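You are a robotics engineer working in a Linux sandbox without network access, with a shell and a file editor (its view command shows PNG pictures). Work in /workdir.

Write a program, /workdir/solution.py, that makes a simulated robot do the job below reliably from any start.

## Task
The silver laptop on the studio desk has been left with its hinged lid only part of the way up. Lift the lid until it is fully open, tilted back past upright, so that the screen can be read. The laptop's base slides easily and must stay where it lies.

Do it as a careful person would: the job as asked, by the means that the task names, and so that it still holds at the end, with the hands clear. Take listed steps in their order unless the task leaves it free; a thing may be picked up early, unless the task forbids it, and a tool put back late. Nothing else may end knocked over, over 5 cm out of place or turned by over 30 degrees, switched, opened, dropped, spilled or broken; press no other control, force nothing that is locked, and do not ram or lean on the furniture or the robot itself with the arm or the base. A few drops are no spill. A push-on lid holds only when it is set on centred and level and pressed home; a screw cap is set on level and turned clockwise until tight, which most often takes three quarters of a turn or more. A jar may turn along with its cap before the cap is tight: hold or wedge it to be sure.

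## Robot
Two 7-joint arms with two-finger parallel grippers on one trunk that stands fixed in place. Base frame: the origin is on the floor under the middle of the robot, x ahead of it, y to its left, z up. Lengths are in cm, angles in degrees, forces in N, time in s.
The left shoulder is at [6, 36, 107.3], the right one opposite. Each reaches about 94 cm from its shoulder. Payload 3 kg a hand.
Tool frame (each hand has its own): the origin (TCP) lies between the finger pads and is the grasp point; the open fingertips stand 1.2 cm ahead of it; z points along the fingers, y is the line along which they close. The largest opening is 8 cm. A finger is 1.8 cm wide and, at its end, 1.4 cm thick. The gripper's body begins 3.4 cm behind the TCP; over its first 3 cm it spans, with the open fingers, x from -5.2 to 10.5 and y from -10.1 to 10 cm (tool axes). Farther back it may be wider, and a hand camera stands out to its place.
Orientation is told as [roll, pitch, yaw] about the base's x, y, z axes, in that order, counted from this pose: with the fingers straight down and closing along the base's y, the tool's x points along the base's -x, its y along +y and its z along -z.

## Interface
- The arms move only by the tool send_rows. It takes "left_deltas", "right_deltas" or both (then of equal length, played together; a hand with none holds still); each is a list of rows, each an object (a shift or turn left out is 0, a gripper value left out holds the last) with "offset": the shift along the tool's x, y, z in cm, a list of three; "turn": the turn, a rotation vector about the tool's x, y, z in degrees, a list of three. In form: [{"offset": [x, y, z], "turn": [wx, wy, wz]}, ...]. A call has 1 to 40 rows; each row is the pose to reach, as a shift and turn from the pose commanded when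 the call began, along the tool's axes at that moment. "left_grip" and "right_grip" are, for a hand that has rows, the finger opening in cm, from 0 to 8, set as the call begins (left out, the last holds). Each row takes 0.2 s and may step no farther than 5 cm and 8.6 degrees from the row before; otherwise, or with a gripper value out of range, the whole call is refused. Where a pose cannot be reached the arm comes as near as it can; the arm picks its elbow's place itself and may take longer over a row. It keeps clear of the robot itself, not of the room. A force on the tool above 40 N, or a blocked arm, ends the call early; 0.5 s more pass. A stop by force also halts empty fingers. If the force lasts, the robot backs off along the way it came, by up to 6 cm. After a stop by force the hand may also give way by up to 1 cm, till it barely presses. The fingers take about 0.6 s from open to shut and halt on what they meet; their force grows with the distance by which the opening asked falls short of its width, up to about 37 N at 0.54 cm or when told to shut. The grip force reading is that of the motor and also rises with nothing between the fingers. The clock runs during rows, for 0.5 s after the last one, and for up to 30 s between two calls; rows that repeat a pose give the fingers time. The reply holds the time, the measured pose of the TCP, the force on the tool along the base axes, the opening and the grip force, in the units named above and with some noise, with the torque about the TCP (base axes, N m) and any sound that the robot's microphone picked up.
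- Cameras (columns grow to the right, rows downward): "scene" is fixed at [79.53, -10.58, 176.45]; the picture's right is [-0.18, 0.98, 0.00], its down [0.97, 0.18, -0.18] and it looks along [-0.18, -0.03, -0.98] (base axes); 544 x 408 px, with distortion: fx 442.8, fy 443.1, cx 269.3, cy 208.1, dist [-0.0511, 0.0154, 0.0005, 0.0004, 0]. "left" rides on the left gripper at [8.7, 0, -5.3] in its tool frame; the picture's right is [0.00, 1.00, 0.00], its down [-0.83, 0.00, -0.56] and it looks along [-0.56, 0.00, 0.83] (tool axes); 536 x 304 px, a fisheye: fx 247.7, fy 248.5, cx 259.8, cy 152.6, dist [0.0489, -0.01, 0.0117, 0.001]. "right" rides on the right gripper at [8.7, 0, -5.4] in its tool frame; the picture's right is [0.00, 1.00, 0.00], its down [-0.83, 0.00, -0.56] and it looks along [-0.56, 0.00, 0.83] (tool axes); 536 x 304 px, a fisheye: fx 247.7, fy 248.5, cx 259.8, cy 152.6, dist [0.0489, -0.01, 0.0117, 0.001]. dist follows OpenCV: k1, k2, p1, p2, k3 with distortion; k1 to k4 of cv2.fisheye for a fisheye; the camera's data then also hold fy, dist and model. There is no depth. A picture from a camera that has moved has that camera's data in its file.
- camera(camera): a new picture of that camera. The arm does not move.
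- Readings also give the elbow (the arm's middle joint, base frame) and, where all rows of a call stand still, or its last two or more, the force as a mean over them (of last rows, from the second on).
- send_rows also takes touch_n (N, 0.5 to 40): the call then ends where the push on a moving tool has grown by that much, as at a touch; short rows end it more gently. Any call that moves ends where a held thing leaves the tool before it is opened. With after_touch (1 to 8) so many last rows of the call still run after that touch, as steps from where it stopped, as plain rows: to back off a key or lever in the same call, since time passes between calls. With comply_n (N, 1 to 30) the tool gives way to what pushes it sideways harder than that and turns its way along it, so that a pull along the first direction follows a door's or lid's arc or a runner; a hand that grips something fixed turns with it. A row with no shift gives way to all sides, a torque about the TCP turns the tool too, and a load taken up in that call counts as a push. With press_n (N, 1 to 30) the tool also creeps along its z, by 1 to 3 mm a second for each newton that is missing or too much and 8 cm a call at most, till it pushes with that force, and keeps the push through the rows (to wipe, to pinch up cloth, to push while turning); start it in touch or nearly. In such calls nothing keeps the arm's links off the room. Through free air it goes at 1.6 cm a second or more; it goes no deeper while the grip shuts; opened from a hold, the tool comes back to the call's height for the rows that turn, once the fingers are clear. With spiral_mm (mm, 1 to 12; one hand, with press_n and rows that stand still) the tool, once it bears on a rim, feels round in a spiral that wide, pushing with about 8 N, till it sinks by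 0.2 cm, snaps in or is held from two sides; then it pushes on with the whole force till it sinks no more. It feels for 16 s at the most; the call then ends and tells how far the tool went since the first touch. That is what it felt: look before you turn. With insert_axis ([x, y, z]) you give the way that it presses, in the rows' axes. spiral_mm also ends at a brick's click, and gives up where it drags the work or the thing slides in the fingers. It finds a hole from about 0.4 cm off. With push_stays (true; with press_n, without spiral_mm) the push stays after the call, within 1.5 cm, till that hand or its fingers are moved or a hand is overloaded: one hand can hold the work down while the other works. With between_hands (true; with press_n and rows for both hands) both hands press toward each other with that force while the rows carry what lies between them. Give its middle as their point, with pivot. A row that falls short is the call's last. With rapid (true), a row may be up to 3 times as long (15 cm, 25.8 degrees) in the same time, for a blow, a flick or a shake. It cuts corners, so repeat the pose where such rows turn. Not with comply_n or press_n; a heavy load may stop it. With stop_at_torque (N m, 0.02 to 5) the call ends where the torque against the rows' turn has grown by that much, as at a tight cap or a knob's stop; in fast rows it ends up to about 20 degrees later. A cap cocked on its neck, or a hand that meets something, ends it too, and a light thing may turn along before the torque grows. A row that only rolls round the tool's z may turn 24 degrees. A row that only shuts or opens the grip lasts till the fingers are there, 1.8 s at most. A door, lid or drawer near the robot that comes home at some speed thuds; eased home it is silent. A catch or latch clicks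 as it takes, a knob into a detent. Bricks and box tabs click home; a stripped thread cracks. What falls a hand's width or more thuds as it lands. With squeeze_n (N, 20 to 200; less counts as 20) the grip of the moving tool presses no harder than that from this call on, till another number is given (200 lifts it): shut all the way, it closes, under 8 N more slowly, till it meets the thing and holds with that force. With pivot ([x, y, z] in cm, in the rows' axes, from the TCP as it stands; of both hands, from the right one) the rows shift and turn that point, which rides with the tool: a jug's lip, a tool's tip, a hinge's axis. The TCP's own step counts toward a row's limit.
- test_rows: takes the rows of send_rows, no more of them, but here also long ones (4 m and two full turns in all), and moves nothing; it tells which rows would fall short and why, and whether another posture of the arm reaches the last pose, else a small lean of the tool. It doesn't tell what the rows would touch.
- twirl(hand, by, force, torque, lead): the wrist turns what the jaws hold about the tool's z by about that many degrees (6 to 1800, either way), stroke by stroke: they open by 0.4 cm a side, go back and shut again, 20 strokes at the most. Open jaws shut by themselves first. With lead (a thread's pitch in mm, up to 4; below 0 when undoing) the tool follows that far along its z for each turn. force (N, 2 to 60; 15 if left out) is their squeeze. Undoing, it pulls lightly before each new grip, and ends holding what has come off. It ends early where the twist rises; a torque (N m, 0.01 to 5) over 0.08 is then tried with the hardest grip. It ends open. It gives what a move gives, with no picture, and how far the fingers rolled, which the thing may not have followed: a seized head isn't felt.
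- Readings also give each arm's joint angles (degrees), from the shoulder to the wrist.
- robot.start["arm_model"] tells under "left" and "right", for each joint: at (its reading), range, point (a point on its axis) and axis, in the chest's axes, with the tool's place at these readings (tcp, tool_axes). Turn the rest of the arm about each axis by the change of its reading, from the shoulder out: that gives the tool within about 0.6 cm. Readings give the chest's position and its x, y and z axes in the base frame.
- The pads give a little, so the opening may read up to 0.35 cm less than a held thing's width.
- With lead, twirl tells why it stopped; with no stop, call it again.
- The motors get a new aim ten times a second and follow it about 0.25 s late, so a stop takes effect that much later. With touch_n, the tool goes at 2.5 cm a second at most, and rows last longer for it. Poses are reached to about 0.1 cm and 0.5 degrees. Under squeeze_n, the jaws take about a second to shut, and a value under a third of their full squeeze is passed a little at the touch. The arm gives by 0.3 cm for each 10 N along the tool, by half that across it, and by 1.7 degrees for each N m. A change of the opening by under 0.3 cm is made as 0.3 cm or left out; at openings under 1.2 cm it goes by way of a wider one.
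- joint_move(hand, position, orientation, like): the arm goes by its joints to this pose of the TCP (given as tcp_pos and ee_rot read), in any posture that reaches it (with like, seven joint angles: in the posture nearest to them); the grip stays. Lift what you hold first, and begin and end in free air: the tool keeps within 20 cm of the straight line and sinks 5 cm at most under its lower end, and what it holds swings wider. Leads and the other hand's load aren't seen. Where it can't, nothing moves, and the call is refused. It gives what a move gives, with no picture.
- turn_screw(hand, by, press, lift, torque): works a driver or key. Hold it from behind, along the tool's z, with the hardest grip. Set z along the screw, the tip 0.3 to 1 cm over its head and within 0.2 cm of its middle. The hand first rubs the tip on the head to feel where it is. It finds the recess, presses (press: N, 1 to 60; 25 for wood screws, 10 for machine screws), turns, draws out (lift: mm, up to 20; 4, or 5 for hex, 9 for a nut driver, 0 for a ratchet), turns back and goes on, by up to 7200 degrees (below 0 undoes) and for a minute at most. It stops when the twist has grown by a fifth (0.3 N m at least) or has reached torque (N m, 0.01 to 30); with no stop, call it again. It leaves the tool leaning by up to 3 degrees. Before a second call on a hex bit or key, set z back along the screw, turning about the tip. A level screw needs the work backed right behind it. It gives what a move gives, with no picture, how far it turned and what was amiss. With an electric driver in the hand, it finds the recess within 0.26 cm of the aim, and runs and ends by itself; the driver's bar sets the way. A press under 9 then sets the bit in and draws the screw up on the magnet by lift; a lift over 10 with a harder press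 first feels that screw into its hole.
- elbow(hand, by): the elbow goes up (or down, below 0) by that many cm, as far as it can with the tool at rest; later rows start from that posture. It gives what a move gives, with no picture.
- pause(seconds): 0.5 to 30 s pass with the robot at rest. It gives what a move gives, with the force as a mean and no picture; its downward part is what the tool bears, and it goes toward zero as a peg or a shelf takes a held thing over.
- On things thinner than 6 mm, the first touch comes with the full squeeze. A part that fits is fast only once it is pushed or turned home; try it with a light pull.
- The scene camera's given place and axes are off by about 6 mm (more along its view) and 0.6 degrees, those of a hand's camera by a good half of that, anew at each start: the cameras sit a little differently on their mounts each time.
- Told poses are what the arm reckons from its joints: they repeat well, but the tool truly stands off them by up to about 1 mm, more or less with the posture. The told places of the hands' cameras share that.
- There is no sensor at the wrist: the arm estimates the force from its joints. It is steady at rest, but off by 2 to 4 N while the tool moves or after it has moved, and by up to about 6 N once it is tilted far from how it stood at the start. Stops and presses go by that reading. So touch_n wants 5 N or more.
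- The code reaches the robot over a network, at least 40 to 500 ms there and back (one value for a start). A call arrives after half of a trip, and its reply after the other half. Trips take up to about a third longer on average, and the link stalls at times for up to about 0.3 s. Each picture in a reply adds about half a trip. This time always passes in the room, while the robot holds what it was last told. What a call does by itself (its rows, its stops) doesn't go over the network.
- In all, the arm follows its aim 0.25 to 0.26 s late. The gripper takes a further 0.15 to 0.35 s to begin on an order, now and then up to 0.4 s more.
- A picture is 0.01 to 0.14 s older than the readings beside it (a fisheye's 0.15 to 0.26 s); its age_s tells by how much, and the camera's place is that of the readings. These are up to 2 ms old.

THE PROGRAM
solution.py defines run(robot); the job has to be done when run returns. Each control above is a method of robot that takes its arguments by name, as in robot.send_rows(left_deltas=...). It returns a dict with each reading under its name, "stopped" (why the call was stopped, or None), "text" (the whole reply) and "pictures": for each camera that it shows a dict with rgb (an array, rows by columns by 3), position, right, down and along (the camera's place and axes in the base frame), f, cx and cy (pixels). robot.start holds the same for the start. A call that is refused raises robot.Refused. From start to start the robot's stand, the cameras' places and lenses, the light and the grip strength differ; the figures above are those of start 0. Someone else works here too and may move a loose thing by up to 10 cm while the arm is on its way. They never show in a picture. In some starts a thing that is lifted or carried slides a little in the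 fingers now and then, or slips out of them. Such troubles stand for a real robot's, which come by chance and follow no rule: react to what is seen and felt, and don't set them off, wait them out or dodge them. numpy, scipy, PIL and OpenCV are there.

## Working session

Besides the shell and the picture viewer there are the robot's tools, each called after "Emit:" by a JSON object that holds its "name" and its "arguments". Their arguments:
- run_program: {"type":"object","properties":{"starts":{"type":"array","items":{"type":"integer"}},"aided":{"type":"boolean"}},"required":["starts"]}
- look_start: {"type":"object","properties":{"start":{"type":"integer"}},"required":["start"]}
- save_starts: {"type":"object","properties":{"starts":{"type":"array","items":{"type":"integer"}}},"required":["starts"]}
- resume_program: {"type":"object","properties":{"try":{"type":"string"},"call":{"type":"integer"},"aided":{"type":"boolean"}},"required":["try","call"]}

Start 0 reads:
t: 0.0
left_tcp_pos: [49.76, 17.07, 112.37]
left_ee_rot: [0.0, 0.1, 0.0]
left_contact_force: [0.0, 0.0, 0.0]
left_ft_torque: [0.0, 0.0, 0.0]
left_width: 8.0
left_grip_force: 0.0
left_joint angles: [15.4, -14.3, 7.4, 126.4, 2.0, 67.9, 21.8]
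left_elbow: [5.8, 34.98, 139.89]
right_tcp_pos: [50.48, -28.72, 119.02]
right_ee_rot: [0.0, 0.0, 0.0]
right_contact_force: [0.0, 0.0, 0.0]
right_ft_torque: [0.0, 0.0, 0.0]
right_width: 8.0
right_grip_force: 0.0
right_joint angles: [4.2, -20.0, 4.3, 122.1, 1.5, 77.8, 8.0]
right_elbow: [2.89, -35.61, 139.79]
chest position: [-0.01, 0.02, 107.31]
chest axes: [[1.0, 0.0, 0.0], [0.0, 1.0, 0.0], [0.0, 0.0, 1.0]]
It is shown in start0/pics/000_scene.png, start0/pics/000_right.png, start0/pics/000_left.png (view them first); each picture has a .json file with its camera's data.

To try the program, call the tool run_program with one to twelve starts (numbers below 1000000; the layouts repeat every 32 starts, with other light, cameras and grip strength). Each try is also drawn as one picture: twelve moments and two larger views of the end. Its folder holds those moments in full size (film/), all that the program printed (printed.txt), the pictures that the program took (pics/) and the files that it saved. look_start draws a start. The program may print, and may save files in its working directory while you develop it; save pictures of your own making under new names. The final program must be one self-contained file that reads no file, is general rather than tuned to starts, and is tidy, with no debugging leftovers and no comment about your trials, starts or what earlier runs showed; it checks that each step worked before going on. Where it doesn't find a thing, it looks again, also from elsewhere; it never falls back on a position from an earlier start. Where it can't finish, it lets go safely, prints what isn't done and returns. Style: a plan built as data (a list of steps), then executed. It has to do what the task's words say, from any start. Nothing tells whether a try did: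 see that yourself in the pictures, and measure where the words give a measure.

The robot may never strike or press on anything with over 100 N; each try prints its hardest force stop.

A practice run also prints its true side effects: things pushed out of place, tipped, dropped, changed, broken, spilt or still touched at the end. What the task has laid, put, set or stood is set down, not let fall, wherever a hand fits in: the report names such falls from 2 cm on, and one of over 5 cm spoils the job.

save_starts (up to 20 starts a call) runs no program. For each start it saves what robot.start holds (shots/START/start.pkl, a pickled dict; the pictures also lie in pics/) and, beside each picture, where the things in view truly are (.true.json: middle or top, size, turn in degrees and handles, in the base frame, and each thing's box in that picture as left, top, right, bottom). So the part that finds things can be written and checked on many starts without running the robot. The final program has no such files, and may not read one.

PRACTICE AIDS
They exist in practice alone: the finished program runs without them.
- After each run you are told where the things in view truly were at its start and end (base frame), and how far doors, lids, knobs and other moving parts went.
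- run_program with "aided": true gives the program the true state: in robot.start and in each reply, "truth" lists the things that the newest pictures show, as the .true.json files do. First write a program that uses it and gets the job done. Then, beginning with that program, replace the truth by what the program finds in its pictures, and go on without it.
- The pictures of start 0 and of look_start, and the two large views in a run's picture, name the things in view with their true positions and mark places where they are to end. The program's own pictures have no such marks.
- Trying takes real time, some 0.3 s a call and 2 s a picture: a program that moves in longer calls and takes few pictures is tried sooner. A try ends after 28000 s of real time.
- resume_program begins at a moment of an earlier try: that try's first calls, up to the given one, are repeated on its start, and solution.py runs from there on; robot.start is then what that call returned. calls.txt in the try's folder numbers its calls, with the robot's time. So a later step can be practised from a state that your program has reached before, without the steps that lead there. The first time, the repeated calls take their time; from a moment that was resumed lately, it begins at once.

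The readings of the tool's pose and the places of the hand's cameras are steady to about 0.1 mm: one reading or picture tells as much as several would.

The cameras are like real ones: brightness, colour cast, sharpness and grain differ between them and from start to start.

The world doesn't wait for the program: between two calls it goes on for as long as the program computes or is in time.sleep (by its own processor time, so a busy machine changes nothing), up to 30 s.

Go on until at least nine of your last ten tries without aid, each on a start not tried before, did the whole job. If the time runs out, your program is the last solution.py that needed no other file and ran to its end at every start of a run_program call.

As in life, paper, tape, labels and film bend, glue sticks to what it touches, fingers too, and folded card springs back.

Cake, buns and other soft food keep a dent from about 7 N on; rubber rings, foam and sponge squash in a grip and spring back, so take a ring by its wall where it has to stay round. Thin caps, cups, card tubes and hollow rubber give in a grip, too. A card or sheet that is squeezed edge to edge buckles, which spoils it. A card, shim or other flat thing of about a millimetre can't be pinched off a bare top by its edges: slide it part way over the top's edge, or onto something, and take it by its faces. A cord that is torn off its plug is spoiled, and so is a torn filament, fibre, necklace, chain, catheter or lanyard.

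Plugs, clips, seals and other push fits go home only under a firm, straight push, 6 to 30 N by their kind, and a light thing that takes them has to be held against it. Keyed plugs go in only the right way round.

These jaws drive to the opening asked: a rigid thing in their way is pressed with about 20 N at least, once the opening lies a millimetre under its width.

View /workdir/start0/pics/000_scene.png

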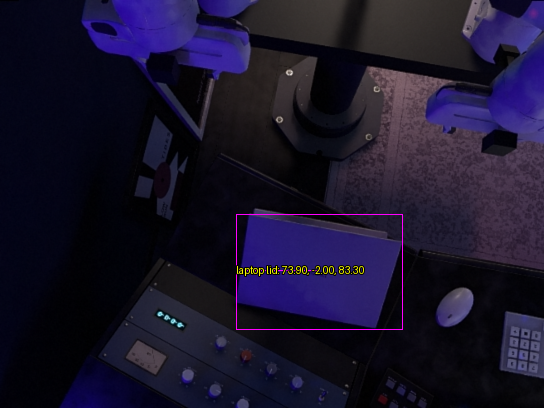

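View /workdir/start0/pics/000_right.png

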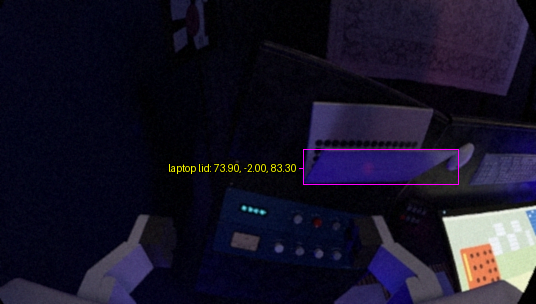

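View /workdir/start0/pics/000_left.png

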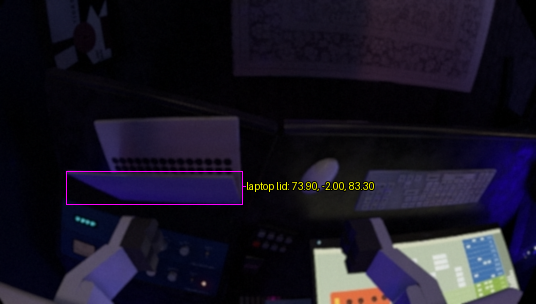

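```bash
cd /workdir; ls -laR . | head -50; cat start0/pics/*.json; nproc; python3 -c "import cv2, scipy, numpy; print(cv2.__version__, scipy.__version__, numpy.__version__)"
```

```text
.:
total 16
drwxr-xr-x  4 agent agent 4096 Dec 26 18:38 .
drwxr-xr-x 22 root  root  4096 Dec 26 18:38 ..
drwxr-xr-x  2 agent agent 4096 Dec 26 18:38 pics
drwxr-xr-x  3 agent agent 4096 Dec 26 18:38 start0

./pics:
total 8
drwxr-xr-x 2 agent agent 4096 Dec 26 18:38 .
drwxr-xr-x 4 agent agent 4096 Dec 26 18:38 ..

./start0:
total 12
drwxr-xr-x 3 agent agent 4096 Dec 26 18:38 .
drwxr-xr-x 4 agent agent 4096 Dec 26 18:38 ..
drwxr-xr-x 2 agent agent 4096 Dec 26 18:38 pics

./start0/pics:
total 664
drwxr-xr-x 2 agent agent   4096 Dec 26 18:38 .
drwxr-xr-x 3 agent agent   4096 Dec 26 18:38 ..
-rw-r--r-- 1 agent agent    267 Jan  1  1970 000_left.json
-rw-r--r-- 1 agent agent 174251 Jan  1  1970 000_left.png
-rw-r--r-- 1 agent agent    266 Jan  1  1970 000_right.json
-rw-r--r-- 1 agent agent 226623 Jan  1  1970 000_right.png
-rw-r--r-- 1 agent agent    275 Jan  1  1970 000_scene.json
-rw-r--r-- 1 agent agent 253945 Jan  1  1970 000_scene.png
{"position": [41.06, 17.22, 117.78], "right": [-0.0013, 1.0, -0.0001], "down": [0.8268, 0.0011, 0.5625], "along": [0.5625, 0.0007, -0.8268], "f": 247.7, "cx": 259.8, "cy": 152.6, "fy": 248.5, "dist": [0.0489, -0.01, 0.0117, 0.001], "model": "fisheye", "age_s": 0.189}{"position": [41.83, -28.8, 124.41], "right": [-0.0006, 1.0, 0.0004], "down": [0.8265, 0.0002, 0.5629], "along": [0.5629, 0.0008, -0.8265], "f": 247.7, "cx": 259.8, "cy": 152.6, "fy": 248.5, "dist": [0.0489, -0.01, 0.0117, 0.001], "model": "fisheye", "age_s": 0.231}{"position": [79.53, -10.58, 176.45], "right": [-0.1808, 0.9835, 0.0], "down": [0.9666, 0.1777, -0.1845], "along": [-0.1814, -0.0334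, -0.9828], "f": 442.8, "cx": 269.3, "cy": 208.1, "fy": 443.1, "dist": [-0.0511, 0.0154, 0.0005, 0.0004, 0], "model": "radial", "age_s": 0.068}2
4.12.0 1.16.1 2.3.5
```

Emit:
{"name": "save_starts", "arguments": {"starts": [0,1,2,3,4,5,6,7,8,9,10,11,12,13,14,15]}}

```text
shots/0: start.pkl, pics/000_scene.true.json, pics/000_right.true.json, pics/000_left.true.json
shots/1: start.pkl, pics/000_scene.true.json, pics/000_right.true.json, pics/000_left.true.json
shots/2: start.pkl, pics/000_scene.true.json, pics/000_right.true.json, pics/000_left.true.json
shots/3: start.pkl, pics/000_scene.true.json, pics/000_right.true.json, pics/000_left.true.json
shots/4: start.pkl, pics/000_scene.true.json, pics/000_right.true.json, pics/000_left.true.json
shots/5: start.pkl, pics/000_scene.true.json, pics/000_right.true.json, pics/000_left.true.json
shots/6: start.pkl, pics/000_scene.true.json, pics/000_right.true.json, pics/000_left.true.json
shots/7: start.pkl, pics/000_scene.true.json, pics/000_right.true.json, pics/000_left.true.json
shots/8: start.pkl, pics/000_scene.true.json, pics/000_right.true.json, pics/000_left.true.json
shots/9: start.pkl, pics/000_scene.true.json, pics/000_right.true.json, pics/000_left.true.json
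shots/10: start.pkl, pics/000_scene.true.json, pics/000_right.true.json, pics/000_left.true.json
shots/11: start.pkl, pics/000_scene.true.json, pics/000_right.true.json, pics/000_left.true.json
shots/12: start.pkl, pics/000_scene.true.json, pics/000_right.true.json, pics/000_left.true.json
shots/13: start.pkl, pics/000_scene.true.json, pics/000_right.true.json, pics/000_left.true.json
shots/14: start.pkl, pics/000_scene.true.json, pics/000_right.true.json, pics/000_left.true.json
shots/15: start.pkl, pics/000_scene.true.json, pics/000_right.true.json, pics/000_left.true.json
```

Emit:
{"name": "look_start", "arguments": {"start": 1}}

```text
t: 0.0
left_tcp_pos: [56.68, 30.68, 119.13]
left_ee_rot: [0.0, 0.0, 0.0]
left_contact_force: [0.0, 0.0, 0.0]
left_ft_torque: [0.0, 0.0, 0.0]
left_width: 7.99
left_grip_force: 0.2
left_joint angles: [3.2, -9.6, 2.6, 111.7, 0.4, 77.9, 5.7]
left_elbow: [8.82, 35.51, 139.8]
right_tcp_pos: [59.1, -27.93, 117.4]
right_ee_rot: [0.0, 0.0, 0.0]
right_contact_force: [0.0, 0.0, 0.0]
right_ft_torque: [0.0, 0.0, 0.0]
right_width: 7.99
right_grip_force: 0.1
right_joint angles: [5.1, -4.7, 3.4, 108.8, 0.3, 75.9, 8.4]
right_elbow: [11.6, -34.99, 139.49]
chest position: [-0.0, -0.01, 107.3]
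chest axes: [[1.0, 0.0, 0.0], [0.0, 1.0, 0.0], [0.0, 0.0, 1.0]]
pictures: runs/002_start1/pics/000_scene.png, runs/002_start1/pics/000_right.png, runs/002_start1/pics/000_left.png
```

```bash
cd /workdir; ls shots/0 shots/0/pics; for i in 0 1 2 3; do cat shots/$i/pics/000_scene.true.json; echo; done; python3 -c "
import pickle
d=pickle.load(open('shots/0/start.pkl','rb'))
for k,v in d.items():
    if k=='pictures':
        for c,p in v.items(): print(c,{a:(b.shape if a=='rgb' else b) for a,b in p.items()})
    else: print(k,v)
"
```

```text
shots/0:
pics
start.pkl

shots/0/pics:
000_left.json
000_left.png
000_left.true.json
000_right.json
000_right.png
000_right.true.json
000_scene.json
000_scene.png
000_scene.true.json
{"time_s": 0.0, "things": [{"name": "laptop lid", "centre": [73.9, -2.0, 83.3], "handles": [[65.0, -2.0, 89.3]], "moves": "turns", "axis": [0.0, 1.0, 0.0], "pivot": [82.7, -2.1, 77.5], "now": 34.0, "shut_open": [0.0, 110.0], "box": [236, 214, 402, 329]}]}
{"time_s": 0.0, "things": [{"name": "laptop lid", "centre": [78.9, 3.0, 83.3], "handles": [[70.0, 3.0, 89.3]], "moves": "turns", "axis": [0.0, 1.0, 0.0], "pivot": [87.7, 2.9, 77.5], "now": 34.0, "shut_open": [0.0, 110.0], "box": [209, 177, 385, 323]}]}
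{"time_s": 0.0, "things": [{"name": "laptop lid", "centre": [78.9, -2.0, 83.3], "handles": [[70.0, -2.0, 89.3]], "moves": "turns", "axis": [0.0, 1.0, 0.0], "pivot": [87.7, -2.1, 77.5], "now": 34.0, "shut_open": [0.0, 110.0], "box": [224, 246, 386, 349]}]}
{"time_s": 0.0, "things": [{"name": "laptop lid", "centre": [73.9, -2.0, 83.3], "handles": [[65.0, -2.0, 89.3]], "moves": "turns", "axis": [0.0, 1.0, 0.0], "pivot": [82.7, -2.1, 77.5], "now": 34.0, "shut_open": [0.0, 110.0], "box": [254, 159, 370, 337]}, {"name": "computer mouse", "centre": [75.5, 30.5, 77.3], "size": [6.0, 10.5, 2.6], "yaw": -125.0, "tilt": 0, "foot_top_z": [76.0, 78.6], "box": [273, 82, 319, 114]}, {"name": "laptop", "centre": [72.2, -2.0, 76.6], "size": [31.0, 21.5, 1.0], "yaw": -90.0, "tilt": 0, "foot_top_z": [76.0, 77.2], "box": [238, 181, 363, 340]}]}
stopped None
text t: 0.0
left_tcp_pos: [49.76, 17.07, 112.37]
left_ee_rot: [0.0, 0.1, 0.0]
left_contact_force: [0.0, 0.0, 0.0]
left_ft_torque: [0.0, 0.0, 0.0]
left_width: 8.0
left_grip_force: 0.0
left_joint angles: [15.4, -14.3, 7.4, 126.4, 2.0, 67.9, 21.8]
left_elbow: [5.8, 34.98, 139.89]
right_tcp_pos: [50.48, -28.72, 119.02]
right_ee_rot: [0.0, 0.0, 0.0]
right_contact_force: [0.0, 0.0, 0.0]
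right_ft_torque: [0.0, 0.0, 0.0]
right_width: 8.0
right_grip_force: 0.0
right_joint angles: [4.2, -20.0, 4.3, 122.1, 1.5, 77.8, 8.0]
right_elbow: [2.89, -35.61, 139.79]
chest position: [-0.01, 0.02, 107.31]
chest axes: [[1.0, 0.0, 0.0], [0.0, 1.0, 0.0], [0.0, 0.0, 1.0]]
t 0.0
left_tcp_pos [49.76, 17.07, 112.37]
left_ee_rot [0.0, 0.1, 0.0]
left_contact_force [0.0, 0.0, 0.0]
left_ft_torque [0.0, 0.0, 0.0]
left_width 8.0
left_grip_force 0.0
left_joint angles [15.4, -14.3, 7.4, 126.4, 2.0, 67.9, 21.8]
left_elbow [5.8, 34.98, 139.89]
right_tcp_pos [50.48, -28.72, 119.02]
right_ee_rot [0.0, 0.0, 0.0]
right_contact_force [0.0, 0.0, 0.0]
right_ft_torque [0.0, 0.0, 0.0]
right_width 8.0
right_grip_force 0.0
right_joint angles [4.2, -20.0, 4.3, 122.1, 1.5, 77.8, 8.0]
right_elbow [2.89, -35.61, 139.79]
chest position [-0.01, 0.02, 107.31]
chest axes [[1.0, 0.0, 0.0], [0.0, 1.0, 0.0], [0.0, 0.0, 1.0]]
scene {'position': array([ 79.53, -10.58, 176.45]), 'right': array([-0.1808,  0.9835,  0.    ]), 'down': array([ 0.9666,  0.1777, -0.1845]), 'along': array([-0.1814, -0.0334, -0.9828]), 'f': 442.8, 'cx': 269.3, 'cy': 208.1, 'fy': 443.1, 'dist': array([-0.0511,  0.0154,  0.0005,  0.0004,  0.    ]), 'model': 'radial', 'age_s': 0.068, 'rgb': (408, 544, 3)}
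right {'position': array([ 41.83, -28.8 , 124.41]), 'right': array([-6.e-04,  1.e+00,  4.e-04]), 'down': array([8.265e-01, 2.000e-04, 5.629e-01]), 'along': array([ 5.629e-01,  8.000e-04, -8.265e-01]), 'f': 247.7, 'cx': 259.8, 'cy': 152.6, 'fy': 248.5, 'dist': array([ 0.0489, -0.01  ,  0.0117,  0.001 ]), 'model': 'fisheye', 'age_s': 0.231, 'rgb': (304, 536, 3)}
left {'position': array([ 41.06,  17.22, 117.78]), 'right': array([-1.3e-03,  1.0e+00, -1.0e-04]), 'down': array([0.8268, 0.0011, 0.5625]), 'along': array([ 5.625e-01,  7.000e-04, -8.268e-01]), 'f': 247.7, 'cx': 259.8, 'cy': 152.6, 'fy': 248.5, 'dist': array([ 0.0489, -0.01  ,  0.0117,  0.001 ]), 'model': 'fisheye', 'age_s': 0.189, 'rgb': (304, 536, 3)}
arm_model {'left': {'at': [15.39, -14.35, 7.37, 126.43, 2.0, 67.86, 21.81], 'range': [[-164.0, 164.0], [-99.0, 99.0], [-164.0, 164.0], [6.0, 174.0], [-164.0, 164.0], [-33.0, 179.0], [-209.0, 119.0]], 'point': [[6.0, 36.0, 0.0], [6.0, 36.0, 0.0], [-1.55, 38.08, 30.61], [5.81, 34.95, 32.64], [41.61, 20.34, 25.77], [41.61, 20.34, 25.77], [49.77, 17.07, 15.07]], 'axis': [[0.0, 0.0, -1.0], [0.2653, 0.9642, 0.0], [0.2389, -0.0658, -0.9688], [0.383, 0.9232, 0.0318], [-0.8598, 0.3437, 0.3777], [0.371, 0.9286, -0.0005], [0.001, 0.0002, 1.0]], 'slides': [False, False, False, False, False, False, False], 'tcp': [49.77, 17.07, 5.07], 'tool_axes': [[-1.0, -0.0006, 0.001], [-0.0006, 1.0, -0.0002], [-0.001, -0.0002, -1.0]]}, 'right': {'at': [4.22, -19.96, 4.33, 122.12, 1.52, 77.8, 7.96], 'range': [[-164.0, 164.0], [-99.0, 99.0], [-164.0, 164.0], [6.0, 174.0], [-164.0, 164.0], [-33.0, 179.0], [-209.0, 119.0]], 'point': [[6.0, -36.0, 0.0], [6.0, -36.0, 0.0], [-4.76, -36.79, 29.7], [2.91, -35.6, 32.51], [41.78, -29.94, 32.44], [41.78, -29.94, 32.44], [50.49, -28.72, 21.74]], 'axis':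 [[0.0, 0.0, 1.0], [-0.0736, 0.9973, 0.0], [-0.3404, -0.0251, 0.94], [-0.1443, 0.9892, -0.0258], [0.9679, 0.1356, -0.2116], [-0.1388, 0.9903, 0.0001], [-0.0003, 0.0, -1.0]], 'slides': [False, False, False, False, False, False, False], 'tcp': [50.48, -28.72, 11.74], 'tool_axes': [[-1.0, -0.0002, 0.0003], [-0.0002, 1.0, 0.0], [-0.0003, 0.0, -1.0]]}}
```

View /workdir/runs/002_start1/pics/000_scene.png

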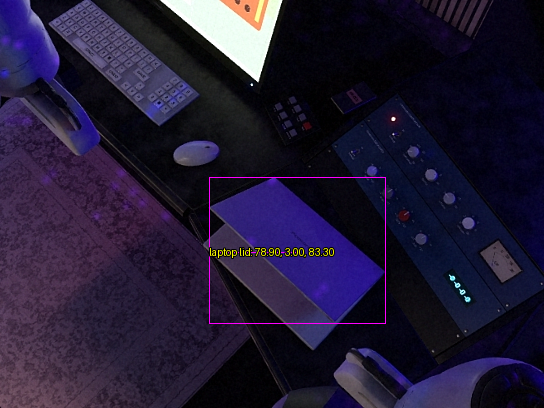

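```bash
cd /workdir; mkdir -p dev; cat > dev/list.py <<'E'
import json,pickle,glob,os,numpy as np
ids=sorted(int(os.path.basename(p)) for p in glob.glob('shots/*'))
for i in ids:
    d=pickle.load(open(f'shots/{i}/start.pkl','rb'))
    T={}
    for c in('scene','left','right'):
        for t in json.load(open(f'shots/{i}/pics/000_{c}.true.json'))['things']: T[t['name']]=t
    l=T.get('laptop lid'); b=T.get('laptop')
    print(i,{k:l[k] for k in('centre','handles','axis','pivot','now','shut_open')} if l else None, (b['centre'],b['size'],b['yaw']) if b else None,[k for k in T if 'laptop' not in k])
    print('    ',d['left_tcp_pos'],d['right_tcp_pos'],d['pictures']['scene']['position'],d['pictures']['scene']['rgb'].shape,d['pictures']['left']['rgb'].shape, d['chest position'])
E
python3 dev/list.py
cat > dev/mont.py <<'E'
import sys,cv2,numpy as np
cam=sys.argv[1]; ids=[int(a) for a in sys.argv[3:]]
ims=[]
for i in ids:
    im=cv2.imread(f'shots/{i}/pics/000_{cam}.png')
    im=(255*(im/255.)**0.6).astype(np.uint8)
    im=cv2.resize(im,(544,408) if cam=='scene' else (536,304))
    cv2.putText(im,str(i),(5,20),0,0.7,(0,255,255),2); ims.append(im)
while len(ims)%3: ims.append(ims[0]*0)
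cv2.imwrite(sys.argv[2],np.vstack([np.hstack(ims[k:k+3]) for k in range(0,len(ims),3)]))
E
python3 dev/mont.py scene dev/m1.png 0 1 2 3 4 5 6 7 8; python3 dev/mont.py left dev/m2.png 0 1 2 3 4 5 6 7 8 9 10 11
```

```text
0 {'centre': [73.9, -2.0, 83.3], 'handles': [[65.0, -2.0, 89.3]], 'axis': [0.0, 1.0, 0.0], 'pivot': [82.7, -2.1, 77.5], 'now': 34.0, 'shut_open': [0.0, 110.0]} None []
     [49.76, 17.07, 112.37] [50.48, -28.72, 119.02] [ 79.53 -10.58 176.45] (408, 544, 3) (304, 536, 3) [-0.01, 0.02, 107.31]
1 {'centre': [78.9, 3.0, 83.3], 'handles': [[70.0, 3.0, 89.3]], 'axis': [0.0, 1.0, 0.0], 'pivot': [87.7, 2.9, 77.5], 'now': 34.0, 'shut_open': [0.0, 110.0]} None []
     [56.68, 30.68, 119.13] [59.1, -27.93, 117.4] [ 46.75 -17.72 177.64] (408, 544, 3) (304, 536, 3) [-0.0, -0.01, 107.3]
2 {'centre': [78.9, -2.0, 83.3], 'handles': [[70.0, -2.0, 89.3]], 'axis': [0.0, 1.0, 0.0], 'pivot': [87.7, -2.1, 77.5], 'now': 34.0, 'shut_open': [0.0, 110.0]} None []
     [51.96, 16.84, 117.16] [56.93, -32.64, 115.24] [ 88.83 -10.02 177.66] (408, 544, 3) (304, 536, 3) [0.01, 0.01, 107.3]
3 {'centre': [73.9, -2.0, 83.3], 'handles': [[65.0, -2.0, 89.3]], 'axis': [0.0, 1.0, 0.0], 'pivot': [82.7, -2.1, 77.5], 'now': 34.0, 'shut_open': [0.0, 110.0]} ([72.2, -2.0, 76.6], [31.0, 21.5, 1.0], -90.0) ['computer mouse']
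     [58.25, 28.31, 114.11] [56.35, -24.03, 112.16] [ 63.56 -18.77 175.47] (408, 544, 3) (304, 536, 3) [0.02, -0.01, 107.31]
4 {'centre': [78.9, 3.0, 83.3], 'handles': [[70.0, 3.0, 89.3]], 'axis': [0.0, 1.0, 0.0], 'pivot': [87.7, 2.9, 77.5], 'now': 34.0, 'shut_open': [0.0, 110.0]} None ['computer mouse']
     [61.13, 31.36, 115.87] [49.98, -17.93, 113.1] [ 90.1   -6.09 175.57] (408, 544, 3) (304, 536, 3) [0.01, 0.0, 107.3]
5 {'centre': [78.9, -2.0, 83.3], 'handles': [[70.0, -2.0, 89.3]], 'axis': [0.0, 1.0, 0.0], 'pivot': [87.7, -2.1, 77.5], 'now': 34.0, 'shut_open': [0.0, 110.0]} None []
     [50.76, 16.77, 116.76] [48.96, -17.66, 114.59] [104.51  24.79 203.91] (408, 544, 3) (304, 536, 3) [0.0, -0.01, 107.31]
6 {'centre': [73.9, -2.0, 83.3], 'handles': [[65.0, -2.0, 89.3]], 'axis': [0.0, 1.0, 0.0], 'pivot': [82.7, -2.1, 77.5], 'now': 34.0, 'shut_open': [0.0, 110.0]} None []
     [62.01, 25.97, 120.74] [58.7, -31.64, 118.63] [ 91.72  -9.94 175.72] (408, 544, 3) (304, 536, 3) [0.02, 0.01, 107.3]
7 {'centre': [78.9, 3.0, 83.3], 'handles': [[70.0, 3.0, 89.3]], 'axis': [0.0, 1.0, 0.0], 'pivot': [87.7, 2.9, 77.5], 'now': 34.0, 'shut_open': [0.0, 110.0]} None ['computer mouse']
     [62.19, 30.94, 116.46] [50.98, -19.3, 114.77] [ 61.85  12.93 179.74] (408, 544, 3) (304, 536, 3) [-0.0, -0.0, 107.29]
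8 {'centre': [78.9, -2.0, 83.3], 'handles': [[70.0, -2.0, 89.3]], 'axis': [0.0, 1.0, 0.0], 'pivot': [87.7, -2.1, 77.5], 'now': 34.0, 'shut_open': [0.0, 110.0]} None []
     [58.31, 16.4, 114.2] [62.69, -23.34, 121.13] [ 90.84   2.32 174.45] (408, 544, 3) (304, 536, 3) [-0.01, -0.0, 107.29]
9 {'centre': [73.9, -2.0, 83.3], 'handles': [[65.0, -2.0, 89.3]], 'axis': [0.0, 1.0, 0.0], 'pivot': [82.7, -2.1, 77.5], 'now': 34.0, 'shut_open': [0.0, 110.0]} None []
     [49.95, 18.78, 122.1] [51.58, -25.81, 117.67] [ 77.67  13.05 176.53] (408, 544, 3) (304, 536, 3) [0.0, -0.0, 107.29]
10 {'centre': [78.9, 3.0, 83.3], 'handles': [[70.0, 3.0, 89.3]], 'axis': [0.0, 1.0, 0.0], 'pivot': [87.7, 2.9, 77.5], 'now': 34.0, 'shut_open': [0.0, 110.0]} None []
     [62.73, 30.41, 122.38] [49.25, -22.19, 119.06] [107.99  -0.97 211.63] (408, 544, 3) (304, 536, 3) [-0.01, -0.01, 107.3]
11 {'centre': [78.9, -2.0, 83.3], 'handles': [[70.0, -2.0, 89.3]], 'axis': [0.0, 1.0, 0.0], 'pivot': [87.7, -2.1, 77.5], 'now': 34.0, 'shut_open': [0.0, 110.0]} None ['computer mouse']
     [61.75, 19.14, 113.8] [52.63, -24.95, 116.62] [ 79.8   19.5  173.79] (408, 544, 3) (304, 536, 3) [-0.02, 0.01, 107.3]
12 {'centre': [73.9, -2.0, 83.3], 'handles': [[65.0, -2.0, 89.3]], 'axis': [0.0, 1.0, 0.0], 'pivot': [82.7, -2.1, 77.5], 'now': 34.0, 'shut_open': [0.0, 110.0]} ([72.2, -2.0, 76.6], [31.0, 21.5, 1.0], -90.0) ['computer mouse', 'transport bounce button', 'transport click button', 'keyboard number pad plus key', 'transport mark button', 'keyboard number pad 3 key']
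     [66.47, 19.59, 111.86] [64.14, -25.7, 120.89] [ 75.42   1.39 177.04] (408, 544, 3) (304, 536, 3) [0.02, 0.0, 107.31]
13 {'centre': [78.9, 3.0, 83.3], 'handles': [[70.0, 3.0, 89.3]], 'axis': [0.0, 1.0, 0.0], 'pivot': [87.7, 2.9, 77.5], 'now': 34.0, 'shut_open': [0.0, 110.0]} None []
     [53.92, 27.51, 117.53] [55.28, -21.47, 117.75] [ 86.98  -2.17 176.98] (408, 544, 3) (304, 536, 3) [-0.01, -0.0, 107.3]
14 {'centre': [78.9, -2.0, 83.3], 'handles': [[70.0, -2.0, 89.3]], 'axis': [0.0, 1.0, 0.0], 'pivot': [87.7, -2.1, 77.5], 'now': 34.0, 'shut_open': [0.0, 110.0]} None []
     [61.48, 24.24, 120.29] [59.1, -29.39, 113.61] [ 72.83  12.47 178.58] (408, 544, 3) (304, 536, 3) [-0.0, 0.01, 107.29]
15 {'centre': [78.9, 3.0, 83.3], 'handles': [[70.0, 3.0, 89.3]], 'axis': [0.0, 1.0, 0.0], 'pivot': [87.7, 2.9, 77.5], 'now': 34.0, 'shut_open': [0.0, 110.0]} None []
     [51.66, 22.0, 119.59] [52.64, -24.25, 118.98] [ 94.55  -3.3  175.8 ] (408, 544, 3) (304, 536, 3) [0.0, -0.01, 107.31]
```

View /workdir/dev/m1.png

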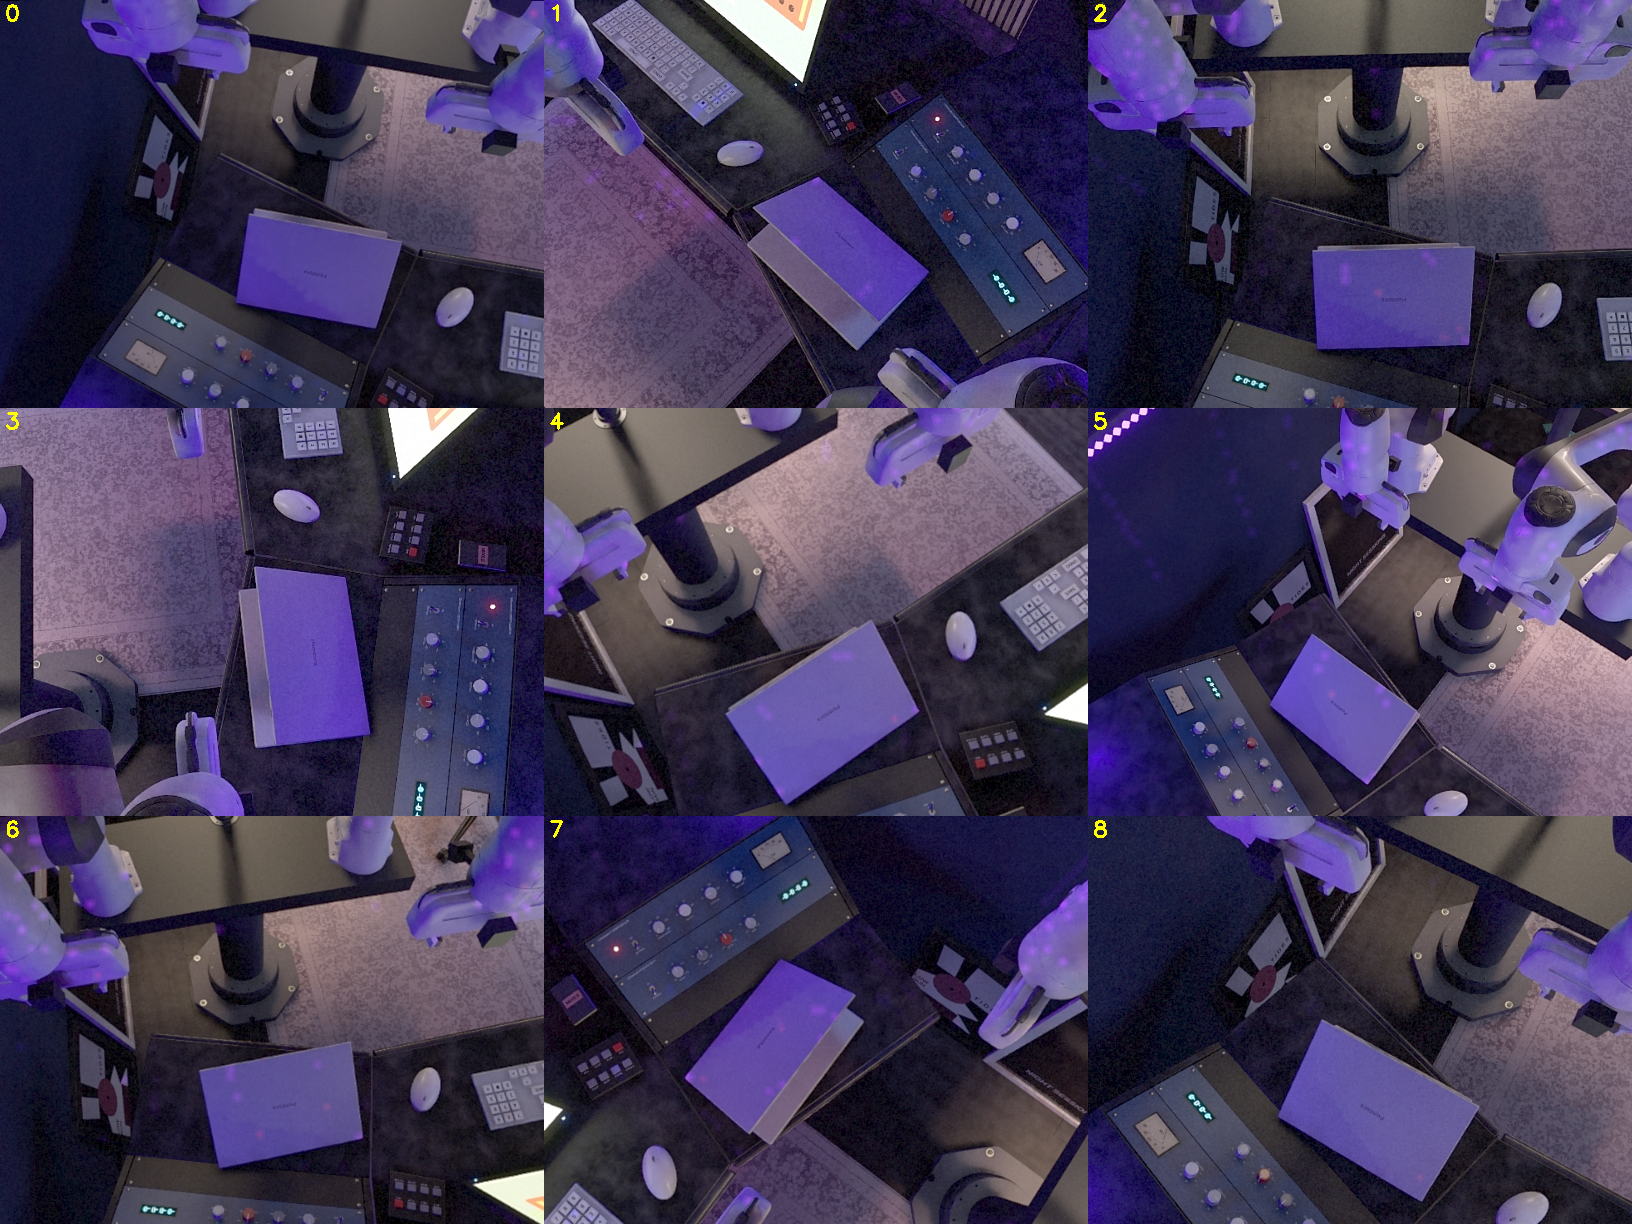

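View /workdir/dev/m2.png

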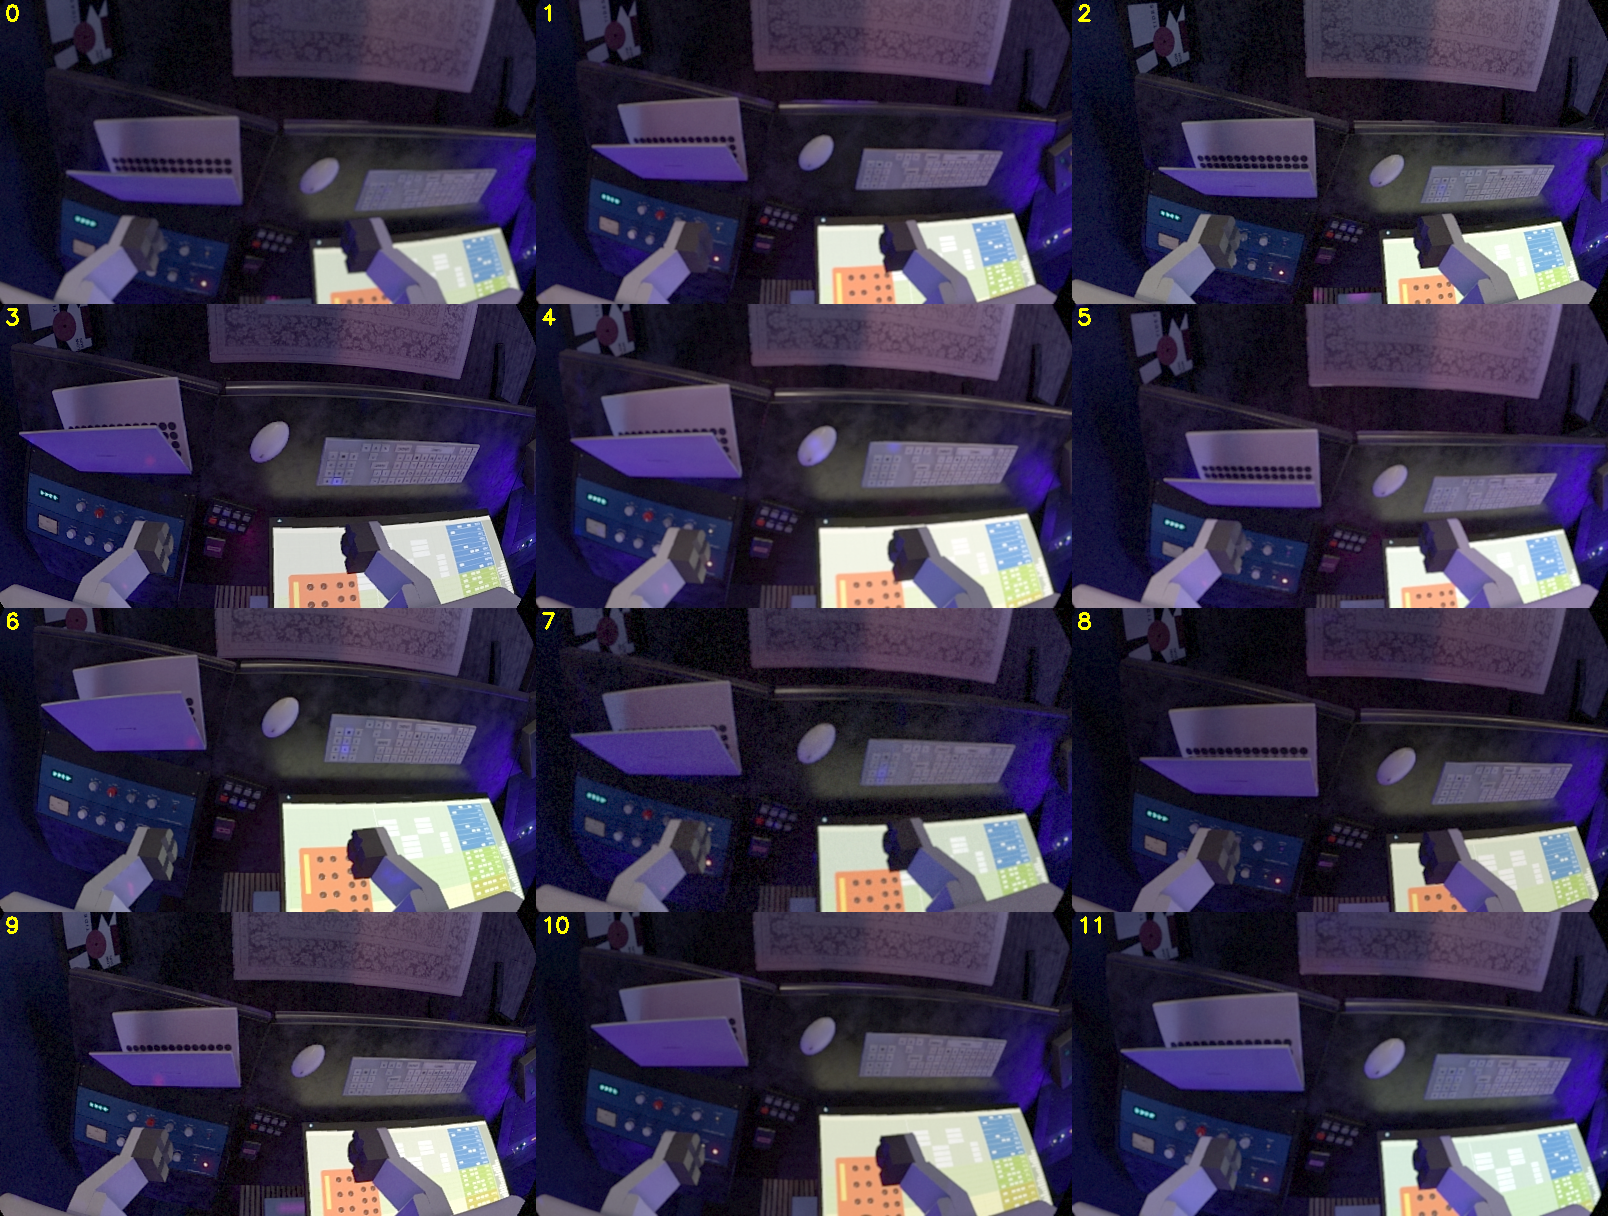

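Emit:
{"name": "save_starts", "arguments": {"starts": [16,17,18,19,20,21,22,23,24,25,26,27,28,29,30,31]}}

```text
shots/16: start.pkl, pics/000_scene.true.json, pics/000_right.true.json, pics/000_left.true.json
shots/17: start.pkl, pics/000_scene.true.json, pics/000_right.true.json, pics/000_left.true.json
shots/18: start.pkl, pics/000_scene.true.json, pics/000_right.true.json, pics/000_left.true.json
shots/19: start.pkl, pics/000_scene.true.json, pics/000_right.true.json, pics/000_left.true.json
shots/20: start.pkl, pics/000_scene.true.json, pics/000_right.true.json, pics/000_left.true.json
shots/21: start.pkl, pics/000_scene.true.json, pics/000_right.true.json, pics/000_left.true.json
shots/22: start.pkl, pics/000_scene.true.json, pics/000_right.true.json, pics/000_left.true.json
shots/23: start.pkl, pics/000_scene.true.json, pics/000_right.true.json, pics/000_left.true.json
shots/24: start.pkl, pics/000_scene.true.json, pics/000_right.true.json, pics/000_left.true.json
shots/25: start.pkl, pics/000_scene.true.json, pics/000_right.true.json, pics/000_left.true.json
shots/26: start.pkl, pics/000_scene.true.json, pics/000_right.true.json, pics/000_left.true.json
shots/27: start.pkl, pics/000_scene.true.json, pics/000_right.true.json, pics/000_left.true.json
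shots/28: start.pkl, pics/000_scene.true.json, pics/000_right.true.json, pics/000_left.true.json
shots/29: start.pkl, pics/000_scene.true.json, pics/000_right.true.json, pics/000_left.true.json
shots/30: start.pkl, pics/000_scene.true.json, pics/000_right.true.json, pics/000_left.true.json
shots/31: start.pkl, pics/000_scene.true.json, pics/000_right.true.json, pics/000_left.true.json
```

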